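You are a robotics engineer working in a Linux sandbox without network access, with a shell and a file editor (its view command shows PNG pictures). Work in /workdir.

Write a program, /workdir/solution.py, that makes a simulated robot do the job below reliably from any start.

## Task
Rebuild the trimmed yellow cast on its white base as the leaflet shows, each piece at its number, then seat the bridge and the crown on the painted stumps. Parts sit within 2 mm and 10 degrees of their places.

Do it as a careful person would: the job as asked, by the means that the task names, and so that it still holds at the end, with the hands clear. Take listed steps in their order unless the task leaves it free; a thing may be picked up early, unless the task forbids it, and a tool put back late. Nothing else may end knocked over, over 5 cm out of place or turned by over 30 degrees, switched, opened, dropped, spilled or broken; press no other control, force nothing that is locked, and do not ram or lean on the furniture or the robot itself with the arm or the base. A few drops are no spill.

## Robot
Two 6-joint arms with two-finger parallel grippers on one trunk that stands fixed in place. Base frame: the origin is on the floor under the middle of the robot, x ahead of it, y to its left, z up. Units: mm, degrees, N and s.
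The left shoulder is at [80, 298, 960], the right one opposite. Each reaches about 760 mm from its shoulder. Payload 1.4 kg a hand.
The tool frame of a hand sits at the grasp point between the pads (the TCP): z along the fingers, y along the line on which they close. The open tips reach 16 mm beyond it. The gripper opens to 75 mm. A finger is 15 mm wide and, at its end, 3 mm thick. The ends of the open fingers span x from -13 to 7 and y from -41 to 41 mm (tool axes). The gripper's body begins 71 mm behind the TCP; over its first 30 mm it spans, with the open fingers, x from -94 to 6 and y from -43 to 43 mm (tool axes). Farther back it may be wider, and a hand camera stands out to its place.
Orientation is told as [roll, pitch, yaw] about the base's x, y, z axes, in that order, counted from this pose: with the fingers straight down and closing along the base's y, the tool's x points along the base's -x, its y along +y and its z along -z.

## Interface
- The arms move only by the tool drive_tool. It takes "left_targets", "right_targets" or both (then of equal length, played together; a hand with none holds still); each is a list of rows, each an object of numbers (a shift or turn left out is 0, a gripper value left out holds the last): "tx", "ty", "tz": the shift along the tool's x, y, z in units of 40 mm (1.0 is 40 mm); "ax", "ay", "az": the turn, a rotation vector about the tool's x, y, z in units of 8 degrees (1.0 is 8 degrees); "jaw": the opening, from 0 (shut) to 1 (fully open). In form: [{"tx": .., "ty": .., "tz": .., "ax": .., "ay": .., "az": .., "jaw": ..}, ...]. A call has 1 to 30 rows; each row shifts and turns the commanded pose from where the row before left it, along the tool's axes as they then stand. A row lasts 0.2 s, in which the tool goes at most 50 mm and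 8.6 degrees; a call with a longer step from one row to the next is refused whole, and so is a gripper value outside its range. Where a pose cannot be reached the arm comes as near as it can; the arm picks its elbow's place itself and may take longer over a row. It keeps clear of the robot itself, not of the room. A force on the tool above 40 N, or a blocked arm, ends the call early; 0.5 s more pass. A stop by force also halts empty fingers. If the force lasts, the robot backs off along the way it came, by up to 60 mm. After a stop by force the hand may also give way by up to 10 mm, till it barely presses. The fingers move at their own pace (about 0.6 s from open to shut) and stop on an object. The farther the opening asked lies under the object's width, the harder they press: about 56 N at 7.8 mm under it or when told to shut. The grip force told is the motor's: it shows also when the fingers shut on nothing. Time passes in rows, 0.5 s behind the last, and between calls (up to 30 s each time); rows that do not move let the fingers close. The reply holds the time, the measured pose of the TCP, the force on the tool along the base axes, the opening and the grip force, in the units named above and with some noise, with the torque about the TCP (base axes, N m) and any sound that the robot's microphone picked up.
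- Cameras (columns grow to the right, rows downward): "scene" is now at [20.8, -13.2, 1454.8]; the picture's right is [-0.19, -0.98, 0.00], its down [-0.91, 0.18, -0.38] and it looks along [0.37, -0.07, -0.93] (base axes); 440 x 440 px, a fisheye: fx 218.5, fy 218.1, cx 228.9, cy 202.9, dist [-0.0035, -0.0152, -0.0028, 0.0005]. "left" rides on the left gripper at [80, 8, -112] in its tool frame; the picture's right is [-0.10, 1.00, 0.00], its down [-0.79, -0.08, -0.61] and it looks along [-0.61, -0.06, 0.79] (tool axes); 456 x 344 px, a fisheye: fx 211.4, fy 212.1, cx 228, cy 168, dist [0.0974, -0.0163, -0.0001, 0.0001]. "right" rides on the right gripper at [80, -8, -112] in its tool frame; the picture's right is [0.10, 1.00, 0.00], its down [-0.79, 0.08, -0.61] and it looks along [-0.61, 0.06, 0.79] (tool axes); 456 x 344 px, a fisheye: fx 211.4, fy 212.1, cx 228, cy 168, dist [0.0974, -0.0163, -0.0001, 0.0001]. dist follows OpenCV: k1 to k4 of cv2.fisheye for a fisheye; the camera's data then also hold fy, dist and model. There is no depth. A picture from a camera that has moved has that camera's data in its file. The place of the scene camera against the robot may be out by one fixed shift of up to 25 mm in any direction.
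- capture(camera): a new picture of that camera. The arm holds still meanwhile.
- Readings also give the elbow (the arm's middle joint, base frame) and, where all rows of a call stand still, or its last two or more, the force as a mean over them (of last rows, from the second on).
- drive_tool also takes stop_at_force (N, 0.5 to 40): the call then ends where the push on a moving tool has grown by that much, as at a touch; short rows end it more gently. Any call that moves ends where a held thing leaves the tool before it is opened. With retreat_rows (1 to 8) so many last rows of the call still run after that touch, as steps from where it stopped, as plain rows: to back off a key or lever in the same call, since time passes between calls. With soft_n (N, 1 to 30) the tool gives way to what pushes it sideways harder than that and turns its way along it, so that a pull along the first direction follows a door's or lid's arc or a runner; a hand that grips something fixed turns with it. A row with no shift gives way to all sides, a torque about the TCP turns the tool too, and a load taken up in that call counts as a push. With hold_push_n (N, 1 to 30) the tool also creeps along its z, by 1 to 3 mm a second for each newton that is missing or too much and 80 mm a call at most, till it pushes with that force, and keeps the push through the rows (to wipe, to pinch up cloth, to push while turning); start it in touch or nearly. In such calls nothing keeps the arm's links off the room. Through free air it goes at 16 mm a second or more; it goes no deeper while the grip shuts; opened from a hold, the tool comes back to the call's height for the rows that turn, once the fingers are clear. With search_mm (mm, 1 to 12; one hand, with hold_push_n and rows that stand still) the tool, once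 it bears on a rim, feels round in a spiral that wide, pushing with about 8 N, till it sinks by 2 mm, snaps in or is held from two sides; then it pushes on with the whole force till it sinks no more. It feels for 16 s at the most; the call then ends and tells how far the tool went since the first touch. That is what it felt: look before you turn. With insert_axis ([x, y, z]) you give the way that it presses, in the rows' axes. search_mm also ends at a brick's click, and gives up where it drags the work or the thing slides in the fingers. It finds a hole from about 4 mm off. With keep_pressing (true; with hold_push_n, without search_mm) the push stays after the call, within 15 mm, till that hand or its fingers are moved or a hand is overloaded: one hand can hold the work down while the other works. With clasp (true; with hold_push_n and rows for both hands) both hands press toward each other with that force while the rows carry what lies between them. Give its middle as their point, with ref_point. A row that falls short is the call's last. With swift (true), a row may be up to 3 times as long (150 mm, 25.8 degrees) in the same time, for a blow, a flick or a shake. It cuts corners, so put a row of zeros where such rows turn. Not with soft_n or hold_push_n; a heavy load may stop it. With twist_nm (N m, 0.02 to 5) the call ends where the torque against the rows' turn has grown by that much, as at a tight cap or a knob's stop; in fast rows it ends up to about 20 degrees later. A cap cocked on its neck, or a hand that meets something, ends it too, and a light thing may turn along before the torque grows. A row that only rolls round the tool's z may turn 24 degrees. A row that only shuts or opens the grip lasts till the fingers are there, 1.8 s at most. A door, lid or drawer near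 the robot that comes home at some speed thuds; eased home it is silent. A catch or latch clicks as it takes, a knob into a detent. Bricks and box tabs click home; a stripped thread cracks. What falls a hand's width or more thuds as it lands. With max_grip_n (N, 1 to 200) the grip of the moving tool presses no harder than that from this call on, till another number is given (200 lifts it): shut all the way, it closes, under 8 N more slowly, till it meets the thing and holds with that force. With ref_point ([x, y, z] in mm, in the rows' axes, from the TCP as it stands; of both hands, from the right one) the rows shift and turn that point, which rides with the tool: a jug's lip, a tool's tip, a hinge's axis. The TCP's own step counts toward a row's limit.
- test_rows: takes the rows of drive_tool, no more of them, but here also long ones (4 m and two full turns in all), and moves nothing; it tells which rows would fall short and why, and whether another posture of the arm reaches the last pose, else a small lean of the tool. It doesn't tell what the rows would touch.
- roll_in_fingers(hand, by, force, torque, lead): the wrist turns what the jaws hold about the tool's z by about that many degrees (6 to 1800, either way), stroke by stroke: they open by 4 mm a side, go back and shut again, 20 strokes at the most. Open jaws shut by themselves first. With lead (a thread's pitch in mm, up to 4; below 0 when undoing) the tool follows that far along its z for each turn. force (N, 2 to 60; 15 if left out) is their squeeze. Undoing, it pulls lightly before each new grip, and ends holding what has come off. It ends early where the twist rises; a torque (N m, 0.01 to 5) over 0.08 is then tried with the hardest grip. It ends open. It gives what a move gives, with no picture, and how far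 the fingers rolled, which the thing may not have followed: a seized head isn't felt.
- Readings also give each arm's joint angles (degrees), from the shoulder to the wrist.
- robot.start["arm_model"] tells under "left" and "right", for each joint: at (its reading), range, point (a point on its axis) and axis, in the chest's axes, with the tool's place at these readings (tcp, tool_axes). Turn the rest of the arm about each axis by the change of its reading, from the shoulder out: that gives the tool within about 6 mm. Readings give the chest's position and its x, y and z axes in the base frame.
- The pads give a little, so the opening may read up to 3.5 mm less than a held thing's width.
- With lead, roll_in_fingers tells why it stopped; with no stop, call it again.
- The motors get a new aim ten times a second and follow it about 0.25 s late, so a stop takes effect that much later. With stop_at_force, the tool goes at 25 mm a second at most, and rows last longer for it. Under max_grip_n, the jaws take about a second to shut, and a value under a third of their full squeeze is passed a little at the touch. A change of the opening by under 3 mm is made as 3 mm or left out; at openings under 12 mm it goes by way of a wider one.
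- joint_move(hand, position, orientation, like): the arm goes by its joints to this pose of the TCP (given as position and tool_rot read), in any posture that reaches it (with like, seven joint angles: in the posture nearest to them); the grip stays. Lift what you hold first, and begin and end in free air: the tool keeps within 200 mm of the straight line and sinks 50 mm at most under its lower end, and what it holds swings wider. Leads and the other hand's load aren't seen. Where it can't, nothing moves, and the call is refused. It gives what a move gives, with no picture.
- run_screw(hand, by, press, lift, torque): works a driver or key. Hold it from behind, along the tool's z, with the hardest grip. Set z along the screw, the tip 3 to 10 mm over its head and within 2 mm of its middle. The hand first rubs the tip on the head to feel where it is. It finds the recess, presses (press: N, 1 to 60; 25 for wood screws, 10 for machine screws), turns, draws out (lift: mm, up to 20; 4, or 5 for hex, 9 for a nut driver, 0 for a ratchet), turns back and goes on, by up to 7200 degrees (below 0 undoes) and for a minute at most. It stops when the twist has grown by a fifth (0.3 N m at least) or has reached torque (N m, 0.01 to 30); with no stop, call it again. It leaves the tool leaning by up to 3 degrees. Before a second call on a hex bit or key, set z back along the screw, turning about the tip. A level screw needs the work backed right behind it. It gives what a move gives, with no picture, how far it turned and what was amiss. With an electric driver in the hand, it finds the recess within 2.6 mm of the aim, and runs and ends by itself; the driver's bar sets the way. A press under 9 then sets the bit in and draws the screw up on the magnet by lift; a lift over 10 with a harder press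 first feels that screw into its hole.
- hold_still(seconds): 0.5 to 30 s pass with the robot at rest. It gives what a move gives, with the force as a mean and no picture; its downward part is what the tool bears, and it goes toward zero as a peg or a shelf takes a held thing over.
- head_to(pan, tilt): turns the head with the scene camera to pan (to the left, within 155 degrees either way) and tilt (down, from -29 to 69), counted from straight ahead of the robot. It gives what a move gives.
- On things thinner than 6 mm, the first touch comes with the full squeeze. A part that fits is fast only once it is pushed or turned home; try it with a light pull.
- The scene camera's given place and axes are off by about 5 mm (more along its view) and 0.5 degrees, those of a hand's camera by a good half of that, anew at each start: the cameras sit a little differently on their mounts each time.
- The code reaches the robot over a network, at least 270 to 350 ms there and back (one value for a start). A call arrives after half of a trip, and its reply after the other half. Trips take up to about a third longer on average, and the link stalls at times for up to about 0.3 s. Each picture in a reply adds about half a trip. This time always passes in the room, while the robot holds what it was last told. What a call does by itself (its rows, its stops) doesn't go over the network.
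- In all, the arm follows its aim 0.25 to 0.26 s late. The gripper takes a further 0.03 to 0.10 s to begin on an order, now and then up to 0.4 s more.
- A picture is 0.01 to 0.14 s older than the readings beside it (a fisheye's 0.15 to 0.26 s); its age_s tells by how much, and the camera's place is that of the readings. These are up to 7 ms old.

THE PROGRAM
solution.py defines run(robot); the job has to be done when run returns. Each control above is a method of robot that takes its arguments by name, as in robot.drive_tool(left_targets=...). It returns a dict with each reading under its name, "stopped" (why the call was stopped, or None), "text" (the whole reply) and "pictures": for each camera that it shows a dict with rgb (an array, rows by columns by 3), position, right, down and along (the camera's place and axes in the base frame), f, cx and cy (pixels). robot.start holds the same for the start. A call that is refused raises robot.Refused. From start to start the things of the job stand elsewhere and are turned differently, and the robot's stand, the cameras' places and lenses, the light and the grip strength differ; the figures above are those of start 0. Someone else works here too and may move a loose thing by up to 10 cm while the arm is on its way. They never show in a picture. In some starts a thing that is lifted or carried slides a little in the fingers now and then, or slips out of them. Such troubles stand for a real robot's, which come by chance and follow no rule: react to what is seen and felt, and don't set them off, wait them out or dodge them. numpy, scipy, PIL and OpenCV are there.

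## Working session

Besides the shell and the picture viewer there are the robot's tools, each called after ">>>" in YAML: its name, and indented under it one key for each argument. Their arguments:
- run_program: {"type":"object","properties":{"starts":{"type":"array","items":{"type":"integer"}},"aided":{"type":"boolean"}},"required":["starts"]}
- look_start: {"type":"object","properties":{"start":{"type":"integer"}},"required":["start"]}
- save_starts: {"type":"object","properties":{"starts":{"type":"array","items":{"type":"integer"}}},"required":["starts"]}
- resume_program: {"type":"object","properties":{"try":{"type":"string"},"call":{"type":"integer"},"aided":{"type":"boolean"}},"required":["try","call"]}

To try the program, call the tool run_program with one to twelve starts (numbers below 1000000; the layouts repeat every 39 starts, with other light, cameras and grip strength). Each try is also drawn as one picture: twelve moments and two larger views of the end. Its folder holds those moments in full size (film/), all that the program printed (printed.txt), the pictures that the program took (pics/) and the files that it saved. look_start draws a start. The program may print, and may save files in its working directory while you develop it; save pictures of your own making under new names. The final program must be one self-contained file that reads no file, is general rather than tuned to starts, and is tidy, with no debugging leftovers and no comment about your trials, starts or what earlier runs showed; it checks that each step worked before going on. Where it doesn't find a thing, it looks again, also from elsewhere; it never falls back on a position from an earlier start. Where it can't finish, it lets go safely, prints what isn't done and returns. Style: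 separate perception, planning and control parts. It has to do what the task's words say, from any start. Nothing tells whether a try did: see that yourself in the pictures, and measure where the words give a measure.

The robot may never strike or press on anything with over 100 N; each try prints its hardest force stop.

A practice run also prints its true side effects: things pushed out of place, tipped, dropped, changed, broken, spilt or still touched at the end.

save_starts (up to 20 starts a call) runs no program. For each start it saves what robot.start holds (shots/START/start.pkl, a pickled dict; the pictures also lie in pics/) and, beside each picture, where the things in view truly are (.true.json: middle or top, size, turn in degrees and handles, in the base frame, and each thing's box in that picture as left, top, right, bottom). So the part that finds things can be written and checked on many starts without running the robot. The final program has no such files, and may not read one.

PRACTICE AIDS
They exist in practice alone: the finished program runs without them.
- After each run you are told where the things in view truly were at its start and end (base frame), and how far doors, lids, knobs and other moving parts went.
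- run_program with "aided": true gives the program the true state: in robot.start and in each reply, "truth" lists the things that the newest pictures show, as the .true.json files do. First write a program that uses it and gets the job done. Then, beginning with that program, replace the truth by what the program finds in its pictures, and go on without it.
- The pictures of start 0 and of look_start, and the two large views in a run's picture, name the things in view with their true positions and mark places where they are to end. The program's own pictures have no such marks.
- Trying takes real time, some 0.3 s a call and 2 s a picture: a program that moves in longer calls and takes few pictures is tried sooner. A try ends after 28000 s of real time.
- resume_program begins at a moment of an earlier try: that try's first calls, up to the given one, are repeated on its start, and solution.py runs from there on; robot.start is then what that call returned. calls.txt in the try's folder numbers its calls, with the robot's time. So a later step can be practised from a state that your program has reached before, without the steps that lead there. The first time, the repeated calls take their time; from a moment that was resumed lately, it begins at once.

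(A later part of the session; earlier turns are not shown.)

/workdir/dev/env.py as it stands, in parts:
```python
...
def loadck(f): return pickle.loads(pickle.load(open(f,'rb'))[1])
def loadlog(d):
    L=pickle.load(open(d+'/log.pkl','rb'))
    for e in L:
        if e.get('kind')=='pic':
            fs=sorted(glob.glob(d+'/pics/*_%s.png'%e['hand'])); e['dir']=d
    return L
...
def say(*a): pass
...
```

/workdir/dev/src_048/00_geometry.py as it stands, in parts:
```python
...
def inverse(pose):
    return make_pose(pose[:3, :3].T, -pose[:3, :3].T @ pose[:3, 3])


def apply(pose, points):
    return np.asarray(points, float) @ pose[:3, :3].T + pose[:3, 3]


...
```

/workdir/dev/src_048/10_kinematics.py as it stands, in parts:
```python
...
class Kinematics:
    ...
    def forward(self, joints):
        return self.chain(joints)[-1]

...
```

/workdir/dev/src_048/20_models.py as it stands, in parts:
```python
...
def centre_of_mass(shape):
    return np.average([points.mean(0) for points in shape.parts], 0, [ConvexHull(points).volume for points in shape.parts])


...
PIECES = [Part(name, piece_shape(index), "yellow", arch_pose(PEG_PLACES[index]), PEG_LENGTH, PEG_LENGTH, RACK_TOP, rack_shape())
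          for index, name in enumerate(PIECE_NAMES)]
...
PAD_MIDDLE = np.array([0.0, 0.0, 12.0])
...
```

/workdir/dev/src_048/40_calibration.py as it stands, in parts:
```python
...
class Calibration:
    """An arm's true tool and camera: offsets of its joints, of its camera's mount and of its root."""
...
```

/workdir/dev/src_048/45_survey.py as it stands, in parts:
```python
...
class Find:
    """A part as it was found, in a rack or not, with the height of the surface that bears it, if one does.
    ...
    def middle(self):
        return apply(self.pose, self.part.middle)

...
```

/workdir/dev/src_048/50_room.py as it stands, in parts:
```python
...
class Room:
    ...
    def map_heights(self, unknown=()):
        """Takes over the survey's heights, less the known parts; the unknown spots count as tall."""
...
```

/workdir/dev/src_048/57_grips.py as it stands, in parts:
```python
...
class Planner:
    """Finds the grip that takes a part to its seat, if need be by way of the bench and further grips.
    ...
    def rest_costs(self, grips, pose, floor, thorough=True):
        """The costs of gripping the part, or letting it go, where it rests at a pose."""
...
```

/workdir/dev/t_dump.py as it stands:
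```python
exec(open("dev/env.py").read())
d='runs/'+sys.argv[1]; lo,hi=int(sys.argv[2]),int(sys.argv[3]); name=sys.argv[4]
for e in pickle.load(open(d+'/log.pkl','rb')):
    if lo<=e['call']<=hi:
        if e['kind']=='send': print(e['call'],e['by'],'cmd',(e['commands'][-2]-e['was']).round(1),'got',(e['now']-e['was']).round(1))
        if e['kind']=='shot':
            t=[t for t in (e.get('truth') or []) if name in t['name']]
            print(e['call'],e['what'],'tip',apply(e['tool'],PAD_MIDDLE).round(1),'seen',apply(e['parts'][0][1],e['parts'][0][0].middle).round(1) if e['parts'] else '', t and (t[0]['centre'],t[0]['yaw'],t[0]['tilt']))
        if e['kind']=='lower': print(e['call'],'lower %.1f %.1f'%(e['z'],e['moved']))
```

View /workdir/dev/a.png

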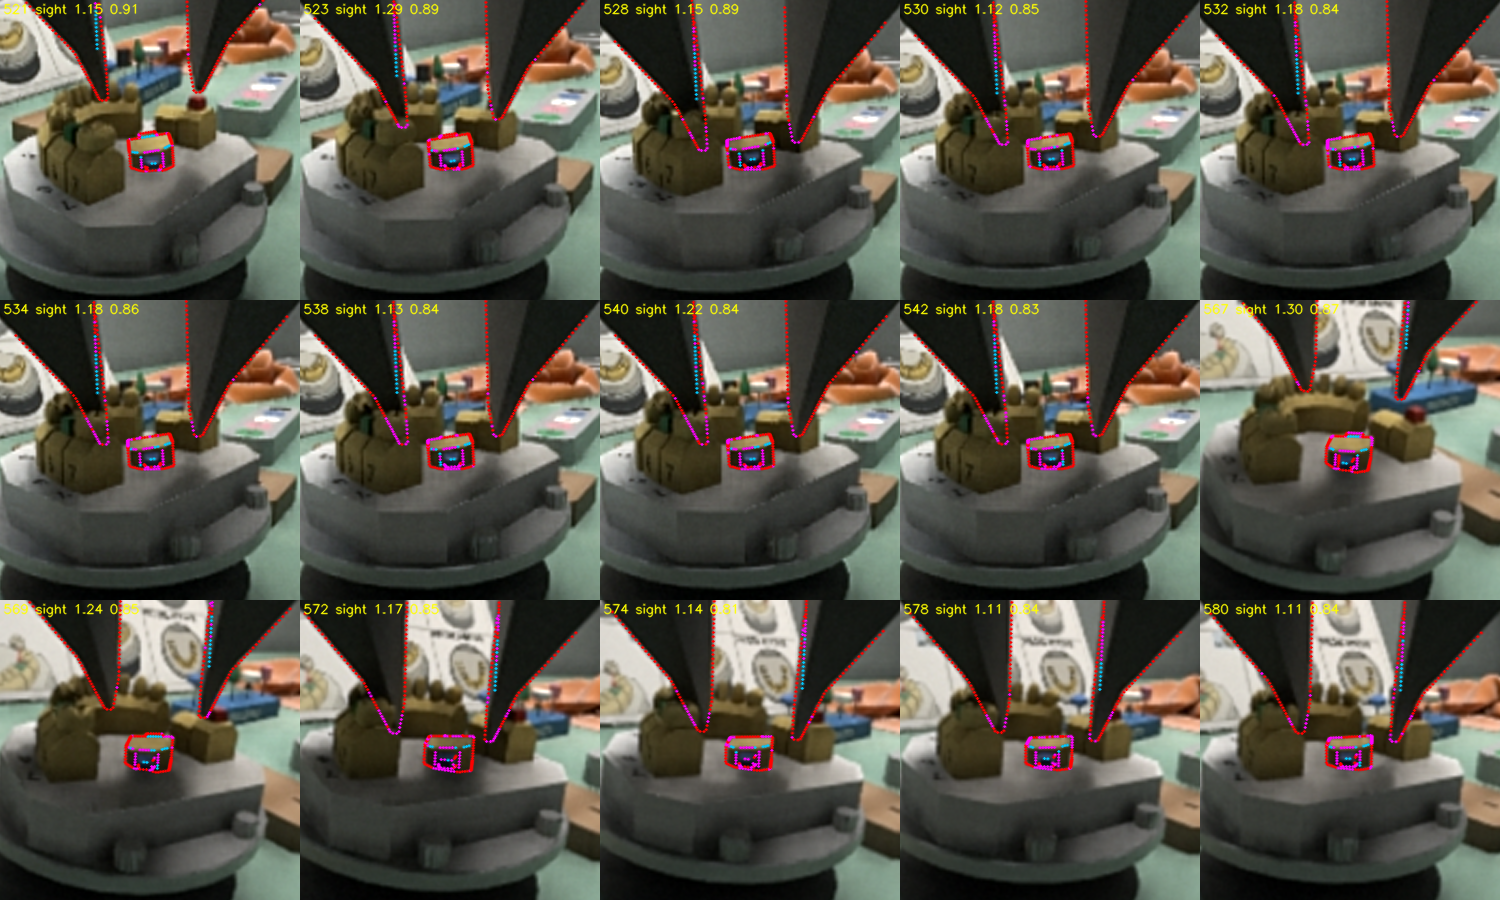

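```bash
cd /workdir && grep -n "def seat_costs" -A42 src/57_grips.py | cut -c1-170; python - <<'E'
exec(open("dev/env.py").read())
L=loadlog('runs/048_start20'); w,=loadck('runs/048_start20/ck_7.pkl'); room=w.room; cals=[a.calibration for a in w.arms]
p=PIECES[2]; room.seated=[q for q in room.seated if q is not p]
for e in L:
    if e['kind']=='examine' and e['call'] in (518,564,596,731):
        f=Find(p,e['finds'][0][1],False,794.); room.loose[p]=f; room.map_heights()
        for give in (0,1.4):
            pl=Planner(p,room,cals,[],[],give)
            a=pl.rest_costs(pl.grips,f.pose,f.floor,False); b=pl.rest_costs(pl.grips,f.pose,f.floor,True)
            print(e['call'],f.middle.round(),give,'reach',np.isfinite(a).sum(1),'clear',np.isfinite(b).sum(1),'finish',np.isfinite(pl.finish).sum(1))
E
```

```text
262:    def seat_costs(self, grips, give=0.0):
263-        """The costs of seating the part; a grip that has been taken already is allowed some give."""
264-        part, seat, give = self.part, self.room.base @ self.part.seat, max(give, self.give)
265-        tools, hover = seat @ grips.poses, self.SEAT_HOVER + part.foot - part.seat[2, 3]
266-        sight = unit(carried(grips.poses, self.calibrations[0].mount[None, :3, 3] * [1, 0, 1])[:, 0])
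267-        slant, tilt = np.degrees(np.arccos(np.clip([sight[:, 2], -grips.poses[:, 2, 2]], -1, 1)))
268-        low = carried(tools, PAD_CORNERS)[..., 2].min(-1) - self.room.base[2, 3]
269-        costs = (reach_costs(self.calibrations, tools, (0, hover), give) + 0.012 * tilt
270-                 + 0.05 * np.maximum(np.abs(slant - 36) - 18, 0) + 0.2 * np.maximum(3 - low, 0))
271-        costs[:, (tilt > 55 + 3 * give) | (slant > 76 + 3 * give) | (low < -0.32 * part.entry - give)] = np.inf
272-        entered, deep = (lifted(tools, np.maximum(share * part.entry + 0.7 * give, 1 - low)) for share in (0.55, 0.3))
273-        add_crowding(self.room, part, costs, entered, grips.widths - 1, 0.2, 2.0, give)
274-        add_crowding(self.room, part, costs, deep, grips.widths - 1, -3.0, 0.5, give)
275-        add_crowding(self.room, part, costs, deep, grips.widths + RELEASE_PLAY, 0.5, 1.5, give)
276-        add_crowding(self.room, part, costs, lifted(tools, hover), grips.widths, 3, 0, give)
277-        return costs
278-
279-    def rest_costs(self, grips, pose, floor, thorough=True):
280-        """The costs of gripping the part, or letting it go, where it rests at a pose."""
281-        tools, give = pose @ grips.poses, max(self.GIVE, self.give)
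282-        costs = np.full((len(self.calibrations), len(tools)), np.inf)
283-        tips, fair = tip_heights(tools, grips.widths) - floor, fair_grips(tools, grips.widths, floor - give)
284-        body = np.zeros(len(tools))
285-        body[fair] = carried(tools[fair], HAND_CORNERS)[..., 2].min(-1) - BENCH
286-        fair &= body > 7 - 3 * give
287-        rise = hover_rise(tools[fair], self.part, pose)
288-        costs[:, fair] = (reach_costs(self.calibrations, tools[fair], (0, rise) if thorough else (rise,), give)
289-                          + 0.6 * (1 + tools[fair, 2, 2]) + toll(0.3 - tips[fair], np.inf)
290-                          + (0 if thorough else toll((7 - body[fair]) / 3, np.inf)))
291-        if thorough:
292-            openings = grips.widths + PICK_PLAY
293-            for opening, least, wanted in ((openings, 0.5, 3), (grips.widths - 1, 0.0, 0)):
294-                add_crowding(self.room, self.part, costs, lifted(tools, np.maximum(4 - tips, 0)), opening, least, wanted, give)
295-            add_crowding(self.room, self.part, costs, lifted(tools, 30), openings, 3, 0, give)
296-            live, foot = np.isfinite(costs).any(0), lowest_seen(self.part, pose, floor)
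297-            for rise in (0, 25):
298-                eyes = (lifted(tools[live], rise) @ self.calibrations[0].mount)[:, :3, 3]
299-                costs[:, live] += 0.3 * self.room.hidden(foot, eyes, self.part)
300-        return costs
301-
302-    def repeats(self, ups):
303-        """How often the part has been let go with about each of those directions of it up."""
304-        return sum((ups @ pose[2, :3] > 0.95 for pose in self.staged), np.zeros(ups.shape[:-1]))
518 [387.  66. 797.] 0 reach [ 73 100] clear [23 23] finish [58 25]
518 [387.  66. 797.] 1.4 reach [ 73 100] clear [23 23] finish [125  34]
564 [387.  67. 797.] 0 reach [74 50] clear [16 16] finish [58 25]
564 [387.  67. 797.] 1.4 reach [74 50] clear [16 16] finish [125  34]
596 [388.  73. 797.] 0 reach [62 75] clear [0 0] finish [58 25]
596 [388.  73. 797.] 1.4 reach [62 75] clear [0 0] finish [125  34]
731 [388.  74. 797.] 0 reach [74 62] clear [0 0] finish [58 25]
731 [388.  74. 797.] 1.4 reach [74 62] clear [0 0] finish [125  34]
```

```bash
cd /workdir && cat > dev/t_put.py <<'E'
exec(open("/workdir/dev/env.py").read())
# upright put-downs: grip, true tilt before, outcome
for d in sorted(glob.glob('runs/04[0-9]_*')):
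    if not os.path.exists(d+'/log.pkl'): continue
    puts=[l.split() for l in open(d+'/say.txt') if len(l.split())>2 and l.split()[1]=='put' and l.split()[2] in ('0','2')]
    if not puts: continue
    L=loadlog(d)
    for a in puts:
        c=int(a[0])
        held=[e for e in L if e['kind']=='shot' and e['what']=='held' and e['call']<=c]
        after=[e for e in L if e['kind']=='shot' and e['what']=='sight' and c<e['call']<c+12]
        if not held or not after: continue
        h,s=held[-1],after[0]; p=h['parts'][0][0]
        key=p.name.split()[0]
        tr=lambda e:[t for t in (e.get('truth') or []) if key in t['name']]
        if not tr(h) or not tr(s): continue
        t0,t1=tr(h)[0],tr(s)[0]; G=s['guess'].pose
        eased=[e for e in L if e['kind']=='eased' and e['call']>c][0]
        sends=[e for e in L if e['kind']=='send' and c<e['call']<=c+4]
        kin=Calibration(h['hand']).kinematics
        moves=[(inverse(G)[:3,:3]@(apply(kin.forward(e['now']),PAD_MIDDLE)-apply(kin.forward(e['was']),PAD_MIDDLE))).round(1) for e in sends]
        grip=inverse(h['held'])
        print(d[5:],c,key,h['hand'][0],'zax',grip[:3,2].round(1),'pad',apply(grip,PAD_MIDDLE).round(0),'t',t0['tilt'],'->',t1['tilt'],(inverse(G)[:3,:3]@(np.array(t1['centre'])-apply(G,p.middle))).round(0)[:2],'w %.1f'%eased['was'],np.sum(moves,0).round(1))
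E
python dev/t_put.py | cut -c1-170 | head -70; grep -n "PIECES = \|^def piece\|PEG" src/20_models.py | head
```

```text
54:PEG_PLACES = (-48.3, -37.82, -28.64, -12.31, 16.31, 37.82, 48.3)
55:PEG_LENGTH, STUMP_FOOT, STUMP_HEIGHT, RIM_GAP = 9.8, 13.3, 4.6, 0.2
64:SMALL_PEG, LARGE_PEG = ((7.1, 3.8, 2.8), (5.8, 2.6, 1.85)), ((7.1, 7.9, 4.9), (5.6, 6.5, 4.1))
101:def piece_shape(index):
102:    own = inverse(arch_pose(PEG_PLACES[index]))
111:    peg = zip(LARGE_PEG if len(teeth) > 1 else SMALL_PEG, (0.3, -PEG_LENGTH))
125:        pose = inverse(arch_pose(PEG_PLACES[middle])) @ arch_pose(PEG_PLACES[index])
158:    posts = [(apply(inverse(arch_pose(PEG_PLACES[middle])) @ arch_pose(PEG_PLACES[index]),
192:PIECES = [Part(name, piece_shape(index), "yellow", arch_pose(PEG_PLACES[index]), PEG_LENGTH, PEG_LENGTH, RACK_TOP, rack_shape())Traceback (most recent call last):
  File "/workdir/dev/t_put.py", line 4, in <module>
    if not os.path.exists(d+'/log.pkl'): continue
           ^^
NameError: name 'os' is not defined. Did you forget to import 'os'?
```

```bash
cd /workdir && sed -i '1a import os' dev/t_put.py && python dev/t_put.py | cut -c1-170 | head -70; sed -n 150,215p src/20_models.py | cut -c1-170
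```

```text
040_start1 173 gap r zax [-0.   0.4 -0.9] pad [-0.  4.  4.] t 2 -> 0 [-1. -4.] w 9.6 [-0.4  0.3  0.1]
040_start1 323 long r zax [ 0.  0. -1.] pad [3. 1. 3.] t 2 -> 0 [-1. -3.] w 14.6 [ 0.  -0.6 -0.1]
040_start11 132 red l zax [ 0.3 -0.  -1. ] pad [-0. -0.  2.] t 1 -> 0 [ 0. -1.] w 13.2 [0.  1.1 1. ]
040_start11 197 gap l zax [ 0.   0.1 -1. ] pad [ 0.  3. -4.] t 0 -> 0 [1. 0.] w 9.9 [-0.   0.2  0. ]
040_start11 443 green l zax [-0.5  0.  -0.9] pad [-1. -0.  0.] t 1 -> 0 [-7.  2.] w 13.4 [-0.3 -0.2 -0.2]
040_start12 128 red r zax [ 0.  -0.4 -0.9] pad [-1.  2.  4.] t 0 -> 0 [4. 4.] w 8.8 [-0.1 -0.1  0.1]
040_start12 205 gap l zax [ 0.1 -0.  -1. ] pad [3. 0. 4.] t 0 -> 0 [-2. -3.] w 13.2 [ 0.  -0.5  0.2]
040_start14 306 long r zax [-0.  0. -1.] pad [ 1.  1. -1.] t 1 -> 0 [-2. -3.] w 16.1 [0.4 0.3 0.2]
040_start16 349 blue r zax [ 0.  0. -1.] pad [-2. -0.  1.] t 2 -> 90 [22.  2.] w 12.9 [-0.2 -0.2  0.2]
040_start16 484 blue r zax [ 0.8 -0.  -0.6] pad [-6. -0.  6.] t 1 -> 0 [-6.  4.] w 13.1 [0.2 0.  0.1]
040_start16 707 molar r zax [ 0.8 -0.  -0.6] pad [-4.  0. 13.] t 2 -> 0 [-1.  4.] w 12.9 [ 0.  -0.1  0.5]
040_start3 172 red r zax [ 0.  0. -1.] pad [ 0.  1. -6.] t 2 -> 0 [2. 1.] w 8.8 [-0.2  0.5  0.1]
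040_start3 236 gap l zax [-0.1 -0.  -1. ] pad [-6.  0. -4.] t 2 -> 0 [ 2. -4.] w 13.3 [-0.3 -2.2 -1.7]
040_start3 316 blue l zax [-0.4  0.  -0.9] pad [-3. -0. -2.] t 1 -> 0 [ 3. -0.] w 13.3 [ 0.2  0.4 -0.2]
040_start3 429 long r zax [-0.  0. -1.] pad [ 1.  1. -0.] t 1 -> 0 [2. 0.] w 15.6 [ 0.4 -0.5  0.1]
040_start3 498 green r zax [-0. -0. -1.] pad [-1.  9. -5.] t 1 -> 0 [-1. -0.] w 10.1 [ 0.  -0.5  0.2]
040_start3 563 molar r zax [ 0.7  0.  -0.7] pad [-6. -0.  7.] t 3 -> 0 [0. 1.] w 13.0 [0.2 0.3 0.1]
040_start7 170 gap l zax [-0.1 -0.  -1. ] pad [ 2. -0.  1.] t 0 -> 0 [ 2. -2.] w 13.3 [-0.4  0.7 -0.4]
040_start7 243 blue r zax [-0.  0. -1.] pad [-0.  1. -6.] t 1 -> 0 [ 2. -2.] w 6.2 [ 0.7 -0.3  0.1]
040_start7 467 molar r zax [ 0.8 -0.  -0.6] pad [-4. -0. 13.] t 0 -> 0 [-2.  3.] w 13.3 [ 0.1 -0.4  0.1]
040_start7 546 bridge l zax [-0.  0. -1.] pad [-1. -1.  4.] t 1 -> 0 [-1. -2.] w 26.9 [ 0.1  0.  -0.2]
040_start7 612 bridge l zax [-0.4  0.  -0.9] pad [-4. -0.  8.] t 6 -> 0 [ 5. -2.] w 9.8 [-0.4 -0.4 -0.3]
040_start9 325 green r zax [ 0. -0. -1.] pad [-0. -0. -1.] t 1 -> 0 [ 3. -2.] w 13.3 [-0.6  0.1  0.2]
041_start1 132 red l zax [-0.   0.4 -0.9] pad [-0.  4. -3.] t 2 -> 0 [-1. -4.] w 8.9 [0.6 0.1 0.1]
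041_start1 231 red r zax [ 0.8 -0.  -0.6] pad [-4. -0. 11.] t 0 -> 0 [-2. -2.] w 13.0 [-0.1 -0.1 -0.1]
041_start1 364 gap r zax [-0.8 -0.  -0.6] pad [ 3.  0. 11.] t 1 -> 0 [ 0. -1.] w 13.0 [-0.2  0.4 -0.7]
041_start1 515 long r zax [ 0.  0. -1.] pad [-4.  2. -6.] t 2 -> 0 [ 0. -2.] w 16.8 [ 0.1 -0.2 -0.2]
041_start1 695 molar r zax [ 0.8 -0.  -0.6] pad [-5. -1. 11.] t 1 -> 90 [-26.   5.] w 13.0 [ 0.3 -0.3  0.1]
041_start1 773 molar r zax [-0.8 -0.  -0.6] pad [ 5.  0. 12.] t 1 -> 0 [ 4. -0.] w 13.0 [0.  0.3 0. ]
041_start1 906 crown r zax [ 0.3 -0.  -1. ] pad [ 4. -0. 11.] t 1 -> 0 [1. 2.] w 8.9 [ 0.7 -1.4  0.3]
041_start11 161 red l zax [ 0.1 -0.  -1. ] pad [-7. -0. -4.] t 1 -> 0 [ 2. -2.] w 13.4 [ 0.2 -0.6 -0.3]
041_start11 232 gap l zax [ 0.   0.1 -1. ] pad [-0.  5. -5.] t 1 -> 0 [2. 1.] w 9.7 [-1.1 -0.2  0.8]
041_start11 310 blue r zax [ 0.  0. -1.] pad [ 3. -0.  4.] t 0 -> 0 [-4. -2.] w 13.2 [-0.3 -1.3  2.3]
041_start11 383 short r zax [-0.7  0.1 -0.7] pad [-9.  2. 11.] t 1 -> 0 [-0.  1.] w 13.9 [ 0.9 -0.5 -0.3]
041_start11 496 green l zax [-0.  0. -1.] pad [-0.  2. -4.] t 0 -> 0 [-0. -1.] w 10.1 [ 0.  -0.  -0.2]
041_start11 565 molar l zax [ 0.7 -0.  -0.7] pad [-6.  0.  8.] t 1 -> 0 [-3.  2.] w 13.2 [ 0.3 -0.6  0.6]
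041_start11 671 bridge l zax [-0.  0. -1.] pad [-1. -1.  5.] t 0 -> 0 [2. 1.] w 27.1 [ 0.4 -0.1  0.4]
041_start12 131 red r zax [-0.  -0.4 -0.9] pad [-0.  1. -2.] t 1 -> 0 [3. 3.] w 8.8 [ 0.2 -0.2  0.2]
041_start12 204 gap l zax [ 0.1 -0.  -1. ] pad [2. 0. 3.] t 0 -> 0 [-1. -4.] w 13.2 [-0.4 -0.5  0.1]
041_start12 489 molar r zax [ 0.8 -0.1 -0.6] pad [-5. -1. 12.] t 1 -> 90 [19. 10.] w 13.0 [ 0.3 -0.1  0.2]
041_start12 701 molar r zax [-0.  -0.7 -0.7] pad [ 0.  6. 15.] t 1 -> 0 [-3.  2.] w 8.4 [ 0.1 -0.5  0.1]
041_start12 865 crown r zax [ 0.4  0.  -0.9] pad [-0. -1. 10.] t 1 -> 0 [-9.  1.] w 8.8 [ 0.2 -0.1  0.1]
041_start13 362 molar r zax [ 0.7  0.  -0.7] pad [-4. -0.  9.] t 3 -> 90 [-20.   3.] w 12.8 [ 0.3  0.7 -0.1]
041_start13 457 molar r zax [-0.8 -0.  -0.6] pad [ 6.  0. 11.] t 1 -> 0 [4. 1.] w 12.8 [0.1 0.5 0.1]
041_start15 136 red r zax [ 0.5  0.  -0.9] pad [-2. -0.  3.] t 1 -> 0 [-2.  2.] w 13.2 [-0.2  0.4  0.1]
041_start15 209 gap l zax [-0.   0.5 -0.9] pad [-0.  9.  0.] t 1 -> 180 [ -1. -41.] w 9.2 [0.  0.2 0.1]
041_start15 380 gap r zax [ 0.  -0.8 -0.6] pad [ 0.  2. 13.] t 13 -> 180 [  6. -29.] w 8.6 [ 0.3  0.8 -0.3]
041_start15 520 gap r zax [-0.   0.8 -0.6] pad [-0. -0. 11.] t 1 -> 0 [-2. -3.] w 10.1 [-0.4  0.3  0.5]
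041_start15 837 molar r zax [ 0.8 -0.  -0.6] pad [-6. -0. 11.] t 1 -> 0 [-4.  0.] w 13.0 [-0.6  0.2 -0.5]
041_start15 911 bridge l zax [ 0. -0. -1.] pad [-1.  0.  6.] t 2 -> 0 [ 0. -5.] w 9.7 [0.9 0.3 1.1]
041_start15 1012 crown r zax [-0.   0.6 -0.8] pad [0. 3. 7.] t 0 -> 0 [-2. -1.] w 8.4 [-0.2 -0.1  0. ]
041_start19 177 gap l zax [ 0.4 -0.  -0.9] pad [2. 0. 1.] t 1 -> 0 [-4. -1.] w 13.5 [ 0.7 -0.1  1.2]
041_start19 447 molar r zax [ 0.8 -0.  -0.6] pad [-4. -1. 12.] t 2 -> 0 [-3.  2.] w 12.9 [ 0.2 -0.4  0. ]
041_start3 214 blue l zax [-0.3  0.  -1. ] pad [-0. -0.  1.] t 1 -> 0 [-0.  1.] w 13.3 [-0.3  0.   1.1]
041_start3 362 green r zax [ 0.  0. -1.] pad [ 4. -0. -0.] t 0 -> 0 [-0.  1.] w 13.3 [ 0.4 -0.5  0.1]
041_start3 434 molar r zax [ 0.7  0.  -0.7] pad [-5.  0.  8.] t 3 -> 1 [0. 3.] w 12.9 [-0.3  0.   0.2]
041_start3 553 crown r zax [ 0.   0.6 -0.8] pad [-0.  4. 10.] t 0 -> 0 [-0. -0.] w 8.5 [0.  0.1 0.1]
041_start9 397 molar r zax [ 0.8 -0.  -0.6] pad [-5. -1. 11.] t 1 -> 0 [ 1. -4.] w 12.9 [-0.   0.5 -0.1]
041_start9 574 crown r zax [ 0. -0. -1.] pad [-1.  0.  5.] t 2 -> 0 [0. 0.] w 8.9 [-0.3  0.2  0.3]
041_start9 665 crown r zax [ 0.   0.7 -0.7] pad [ 0.  1. 10.] t 121 -> 115 [-1. -2.] w 8.9 [ 0.4  0.  -0.1]
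041_start9 909 crown r zax [-0.4 -0.  -0.9] pad [-2.  0.  6.] t 90 -> 90 [4. 3.] w 7.4 [-0.2 -0.3  0.1]
043_start10 170 gap l zax [-0.3 -0.  -1. ] pad [-3.  0.  4.] t 1 -> 0 [2. 1.] w 13.3 [0.1 0.6 0.7]
043_start10 364 green r zax [-0.  0. -1.] pad [-4. -0. -1.] t 1 -> 0 [1. 3.] w 13.4 [ 0.1  0.7 -0.2]
043_start10 461 molar r zax [ 0.8 -0.1 -0.6] pad [-5.  0. 12.] t 2 -> 0 [-4.  0.] w 12.9 [-0.3  0.3 -0.2]
043_start10 590 crown r zax [-0. -0. -1.] pad [-3.  0.  4.] t 1 -> 0 [2. 1.] w 8.8 [ 0.3 -0.1 -0.1]
043_start11 133 red l zax [ 0.2 -0.  -1. ] pad [ 0. -0.  1.] t 1 -> 0 [ 0. -2.] w 13.2 [0.2 0.4 2.2]
043_start11 201 gap l zax [-0.   0.1 -1. ] pad [ 0.  2. -3.] t 0 -> 0 [1. 2.] w 10.1 [-0.2 -0.5  0.3]
043_start11 617 long l zax [ 0.7  0.1 -0.7] pad [ 4.  1. 11.] t 4 -> 90 [-0. 27.] w 14.7 [-0.4 -0.2 -0.4]
043_start11 708 long l zax [ 0.1  0.7 -0.7] pad [ 0. -1.  9.] t 6 -> 0 [-2. -3.] w 37.0 [ 0.2 -0.3 -0.2]
043_start11 773 green l zax [ 0. -0. -1.] pad [-0.  3.  3.] t 0 -> 90 [ -1. -54.] w 10.1 [-0.2  0.2  0.4]
        if all(pose[2, :3] @ other[2, :3] < 0.95 for _, other in poses):
            poses.append((steadiness, pose))
    return [pose for _, pose in sorted(poses, key=lambda item: -item[0])]


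def rack_shape(middle=None, indices=()):
    """The bit of a rack under a part, in that part's frame, with the posts for those porcelain teeth."""
    top = -POST_HEIGHT if indices else 0.0
    posts = [(apply(inverse(arch_pose(PEG_PLACES[middle])) @ arch_pose(PEG_PLACES[index]),
                    np.vstack([oblong(*STUMPS[index][1], z) for z in (top, 0)])), "porcelain") for index in indices]
    return Shape([(box((-20, -20, top - RACK_TOP), (20, 20, top)), "wood")] + posts, spacing=20)


@dataclass(eq=False)
class Part:
    """A thing to be placed: its seat in the base's frame, and how high over that it enters.

    It stands upright on the plane z = -foot of its own frame. In a rack, its origin is at the height racked.
    On the bench it stays in its rests; let go in one of its leans, it falls upright.
    """
    name: str
    shape: Shape
    material: str
    seat: np.ndarray
    entry: float
    foot: float
    racked: float
    rack: Shape

    def __post_init__(self):
        self.hull = self.shape.corners[ConvexHull(self.shape.corners).vertices]
        self.middle = middle_of(self.hull)
        self.wide = np.ptp(self.hull[:, 0]) > 20
        self.upright = shift(*-self.middle[:2], self.foot)
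        rests, leans = [pose for pose in resting_poses(self.shape) if lean(pose) > 15], []
        if self.material == "porcelain":
            rests = [pose for pose in rests if lean(pose) > 80 and np.abs(pose[2, :2 - self.wide]).min() < 0.2]
            leans = [turn(axis, angle) @ self.upright for axis in "xy" for angle in (-27, 27)]
        self.rests = [self.upright] + rests
        self.leans = [shift(0, 0, -apply(pose, self.hull)[:, 2].min()) @ pose for pose in leans]


PIECES = [Part(name, piece_shape(index), "yellow", arch_pose(PEG_PLACES[index]), PEG_LENGTH, PEG_LENGTH, RACK_TOP, rack_shape())
          for index, name in enumerate(PIECE_NAMES)]
BRIDGE, CROWN = (Part(name, porcelain_shape(middle, indices), "porcelain", PIECES[middle].seat @ shift(0, 0, STUMP_FOOT + RIM_GAP),
                      STUMP_HEIGHT - RIM_GAP, 0.0, RACK_TOP + POST_HEIGHT, rack_shape(middle, [k for k in indices if k in STUMPS]))
                 for name, middle, indices in (("bridge", 1, (0, 1, 2)), ("crown", 5, (5,))))
PARTS = PIECES + [BRIDGE, CROWN]


def set_in_order(parts):
    return [part for part in PARTS if part in parts]


@functools.lru_cache(maxsize=None)
def cast_shape(seated):
    """The base with those parts in their seats."""
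    lumps = list(zip(BASE.parts, BASE.materials))
    for part in seated:
        lumps += [(apply(part.seat, points), material) for points, material in zip(part.shape.parts, part.shape.materials)]
    return Shape(lumps, [mark for mark, piece in zip(BASE.marks, PIECES) if piece not in seated], spacing=1.3)


# The leaflet's frame is on the bench under the middle of its lower edge, with y toward its back.
LEAFLET_WIDTH, LEAFLET_LENGTH, LEAFLET_LEAN, LEAFLET_DEPTH = 420.0, 297.0, 30.0, 193.0
LEAFLET_FACE = shift(0, 0, 7.5) @ turn("x", -LEAFLET_LEAN)
```

```bash
cd /workdir && python dev/t_put.py > dev/o1.txt; grep -c . dev/o1.txt; grep -c -- "-> [01] " dev/o1.txt; grep molar dev/o1.txt | tail -n +14 | cut -c1-150; python - <<'E'
exec(open("dev/env.py").read())
for p in PIECES: print(p.name, centre_of_mass(p.shape).round(2), np.ptp(p.hull,axis=0).round(1), p.hull[p.hull[:,2]<-9][:, :2].round(1).max(0))
E
python dev/sv.py 048_start23 468 480 - 5 60; cp dev/a.png dev/b.png;  python dev/t_dump.py 048_start23 468 480 molar | cut -c1-150;  python dev/t_dump.py 048_start25 452 463 molar | cut -c1-150
```

```text
143
112
041_start9 397 molar r zax [ 0.8 -0.  -0.6] pad [-5. -1. 11.] t 1 -> 0 [ 1. -4.] w 12.9 [-0.   0.5 -0.1]
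043_start10 461 molar r zax [ 0.8 -0.1 -0.6] pad [-5.  0. 12.] t 2 -> 0 [-4.  0.] w 12.9 [-0.3  0.3 -0.2]
043_start14 427 molar r zax [ 0.8 -0.  -0.6] pad [-6. -0. 11.] t 1 -> 0 [-4.  0.] w 12.9 [0.1 0.1 0.1]
043_start18 391 molar r zax [ 0.8 -0.  -0.6] pad [-4. -0. 11.] t 0 -> 0 [-5.  1.] w 13.0 [ 0.1 -0.1 -0.4]
043_start4 464 molar r zax [ 0.8 -0.  -0.6] pad [-4. -0. 11.] t 1 -> 0 [-2. -1.] w 13.0 [0.  0.4 0.2]
043_start5 513 molar r zax [ 0.7  0.  -0.7] pad [-4.  0.  5.] t 4 -> 90 [24.  3.] w 13.2 [0.  0.6 0.5]
043_start5 589 molar r zax [ 0.8 -0.  -0.6] pad [-4.  0. 12.] t 2 -> 0 [-4. -2.] w 13.0 [ 0.3 -0.1  0.2]
043_start6 394 molar r zax [ 0.8 -0.  -0.6] pad [-4. -0. 12.] t 0 -> 90 [-26.   6.] w 13.0 [-0.1  0.1  0. ]
043_start6 441 molar r zax [ 0.7 -0.  -0.7] pad [-6.  1.  9.] t 3 -> 90 [22. -7.] w 13.2 [-0.6  0.4  0.2]
043_start6 491 molar r zax [-0.8  0.  -0.6] pad [ 5.  0. 12.] t 1 -> 0 [ 3. -1.] w 13.0 [-0.2 -0.4  0.1]
043_start9 393 molar r zax [ 0.8 -0.  -0.6] pad [-4. -1. 12.] t 2 -> 90 [26. -3.] w 12.9 [-0.1 -0.1  0. ]
043_start9 478 molar r zax [ 0.7  0.  -0.7] pad [-5. -0.  4.] t 2 -> 0 [-1. -2.] w 13.3 [-0.1 -0.3 -0.2]
044_start16 664 molar r zax [ 0.8 -0.  -0.6] pad [-5. -0. 12.] t 0 -> 0 [0. 3.] w 12.9 [0.  0.1 0.2]
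048_start20 417 molar r zax [ 0.7  0.  -0.7] pad [-3.  0.  6.] t 1 -> 0 [0. 3.] w 13.2 [0.  1.2 0.3]
048_start22 528 molar r zax [ 0.7  0.  -0.7] pad [-4.  0.  5.] t 4 -> 0 [2. 2.] w 13.3 [-0.3 -1.  -0.2]
048_start23 472 molar r zax [ 0.7  0.  -0.7] pad [-4.  0.  6.] t 2 -> 90 [21.  2.] w 13.0 [ 0.  -0.2  0.1]
048_start23 556 molar r zax [ 0.7  0.  -0.7] pad [-5.  0.  7.] t 3 -> 0 [-3.  0.] w 13.0 [ 0.3 -0.3  0. ]
048_start24 396 molar r zax [ 0.7  0.  -0.7] pad [-4. -0.  8.] t 4 -> 0 [-0.  1.] w 13.0 [ 0.6 -1.4  0.8]
048_start25 456 molar r zax [ 0.7  0.  -0.7] pad [-5.  0.  5.] t 3 -> 90 [25.  0.] w 12.9 [-0.7  0.7  0.9]
048_start25 533 molar r zax [ 0.8 -0.  -0.6] pad [-4. -0. 10.] t 1 -> 0 [-4. -4.] w 12.9 [ 0.6 -0.8  0.5]
048_start27 561 molar r zax [ 0.8 -0.  -0.6] pad [-5. -0. 12.] t 1 -> 90 [20. 10.] w 13.1 [ 0.  -0.3  0. ]
048_start27 641 molar l zax [ 0.   0.8 -0.6] pad [-0. -2. 12.] t 0 -> 0 [ 2. -1.] w 8.9 [-0.6  0.1  0. ]
048_start28 858 molar r zax [ 0.8 -0.  -0.6] pad [-5. -1. 10.] t 1 -> 0 [-2. -1.] w 13.0 [ 0.3 -0.1  0.1]
048_start28 1108 molar l zax [ 0.7 -0.  -0.7] pad [-3. -0.  8.] t 1 -> 0 [-2. -2.] w 13.0 [-0.4  0.2 -0.1]
048_start28 1143 molar l zax [-0. -0. -1.] pad [-1. -0. -2.] t 2 -> 0 [-3. -3.] w 13.4 [-1.6 -2.2 -2.5]
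red die [-0.   0.1  7.2] [ 9.9 14.  27.7] [1.3 2.9]
gap piece [-0.01  0.18  6.22] [11.2 14.  22.2] [1.3 2.9]
blue die [-0.03  0.1   6.62] [ 7.8 14.  27.7] [1.3 2.9]
short front piece [-0.19  1.05  9.19] [30.5 16.6 31.1] [3.2 2.8]
long front piece [0.24 1.54 9.45] [37.8 17.7 31.1] [3.2 2.8]
green die [0.03 0.17 7.25] [11.2 14.  27.7] [1.3 2.9]
molar piece [-0.05  0.08  9.87] [10.  14.  30.6] [1.3 2.9]
468 held tip [ 420.6 -212.   783.4] seen [ 420.3 -207.   783.4] ([420.0, -209.0, 785.0], 99.0, 2)
469 glide cmd [ 0.5  4.  -1.6 -3.5 -0.5 -2.4] got [ 0.2  3.1 -1.  -3.1 -0.1 -1.7]
470 glide cmd [ 0.   2.7 -1.8 -0.9 -0.  -0.9] got [-0.   1.  -1.1 -0.1 -0.  -0.3]
471 glide cmd [ 0.   1.5 -0.1 -0.1 -0.  -0.3] got [-0.1 -0.   0.1 -0.1 -0.  -0. ]
471 lower 4.6 0.0
472 nudge cmd [-0.  -0.1 -0.1  0.  -0.9  1.5] got [ 0.  -0.  -0.   0.1 -0.3  1. ]
473 relax cmd [-0.  -0.1 -0.1 -0.1 -0.2  0.1] got [-0.   0.  -0.1  0.1  0.  -0. ]
474 set_fingers cmd [ 0.  -0.1 -0.  -0.  -0.   0. ] got [ 0.  -0.1  0.2 -0.2 -0.1  0.1]
475 set_fingers cmd [-0.  -0.  -0.2  0.2  0.  -0.1] got [ 0.1  0.  -0.1  0.1  0.  -0. ]
476 set_fingers cmd [-0.1 -0.1 -0.1  0.1  0.  -0. ] got [-0.1  0.   0.  -0.  -0.   0. ]
477 glide cmd [-0.  -6.8 -0.   6.1 -0.   0. ] got [-0.  -5.7  0.4  5.8  0.  -0.1]
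478 sight tip [ 427.  -212.4  800.6] seen [ 422.4 -189.1  751.5] ([422.0, -188.0, 745.0], 25.0, 90)
480 glide cmd [ 11.9 -15.3   6.2 -19.9  19.7 -66.5] got [ 11.9 -15.1   6.7 -20.3  19.7 -66.5]
452 held tip [ 363.9 -108.   783.1] seen [ 365.6 -111.9  783.8] ([362.0, -112.0, 781.0], -59.0, 3)
453 glide cmd [-0.9  5.5 -4.3  1.5 -1.4  0.2] got [-0.8  4.8 -4.   1.  -0.9  0.1]
454 glide cmd [ 0.   2.4 -1.2 -1.5  0.1 -0.3] got [ 0.1  0.7 -0.7 -0.3  0.  -0.1]
455 glide cmd [ 0.   1.3  0.6 -0.9  0.1 -0.3] got [ 0.   0.1 -0.1  0.2 -0.  -0.1]
455 lower 5.2 -0.2
456 nudge cmd [ 0.  -0.1 -0.1  1.3  0.   0.7] got [-0.   0.  -0.2  1.   0.   0.6]
457 relax cmd [ 0.  -0.1  0.1 -0.3 -0.  -0.3] got [-0.  -0.1 -0.1  0.  -0.  -0.1]
458 set_fingers cmd [ 0.  -0.   0.   0.   0.   0.1] got [ 0.  0. -0.  0. -0.  0.]
459 set_fingers cmd [-0.  -0.   0.   0.   0.   0.1] got [ 0.1  0.  -0.   0.  -0.   0. ]
460 set_fingers cmd [-0.1 -0.   0.  -0.   0.   0. ] got [-0.1 -0.1  0.1  0.  -0.   0. ]
461 glide cmd [ 0.  -6.2 -0.5  5.8  0.   0. ] got [-0.1 -5.1 -0.5  5.7  0.  -0. ]
462 sight tip [ 367.4 -104.6  801.3] seen [ 381.5 -125.7  756.9] ([381.0, -131.0, 745.0], -123.0, 90)
```

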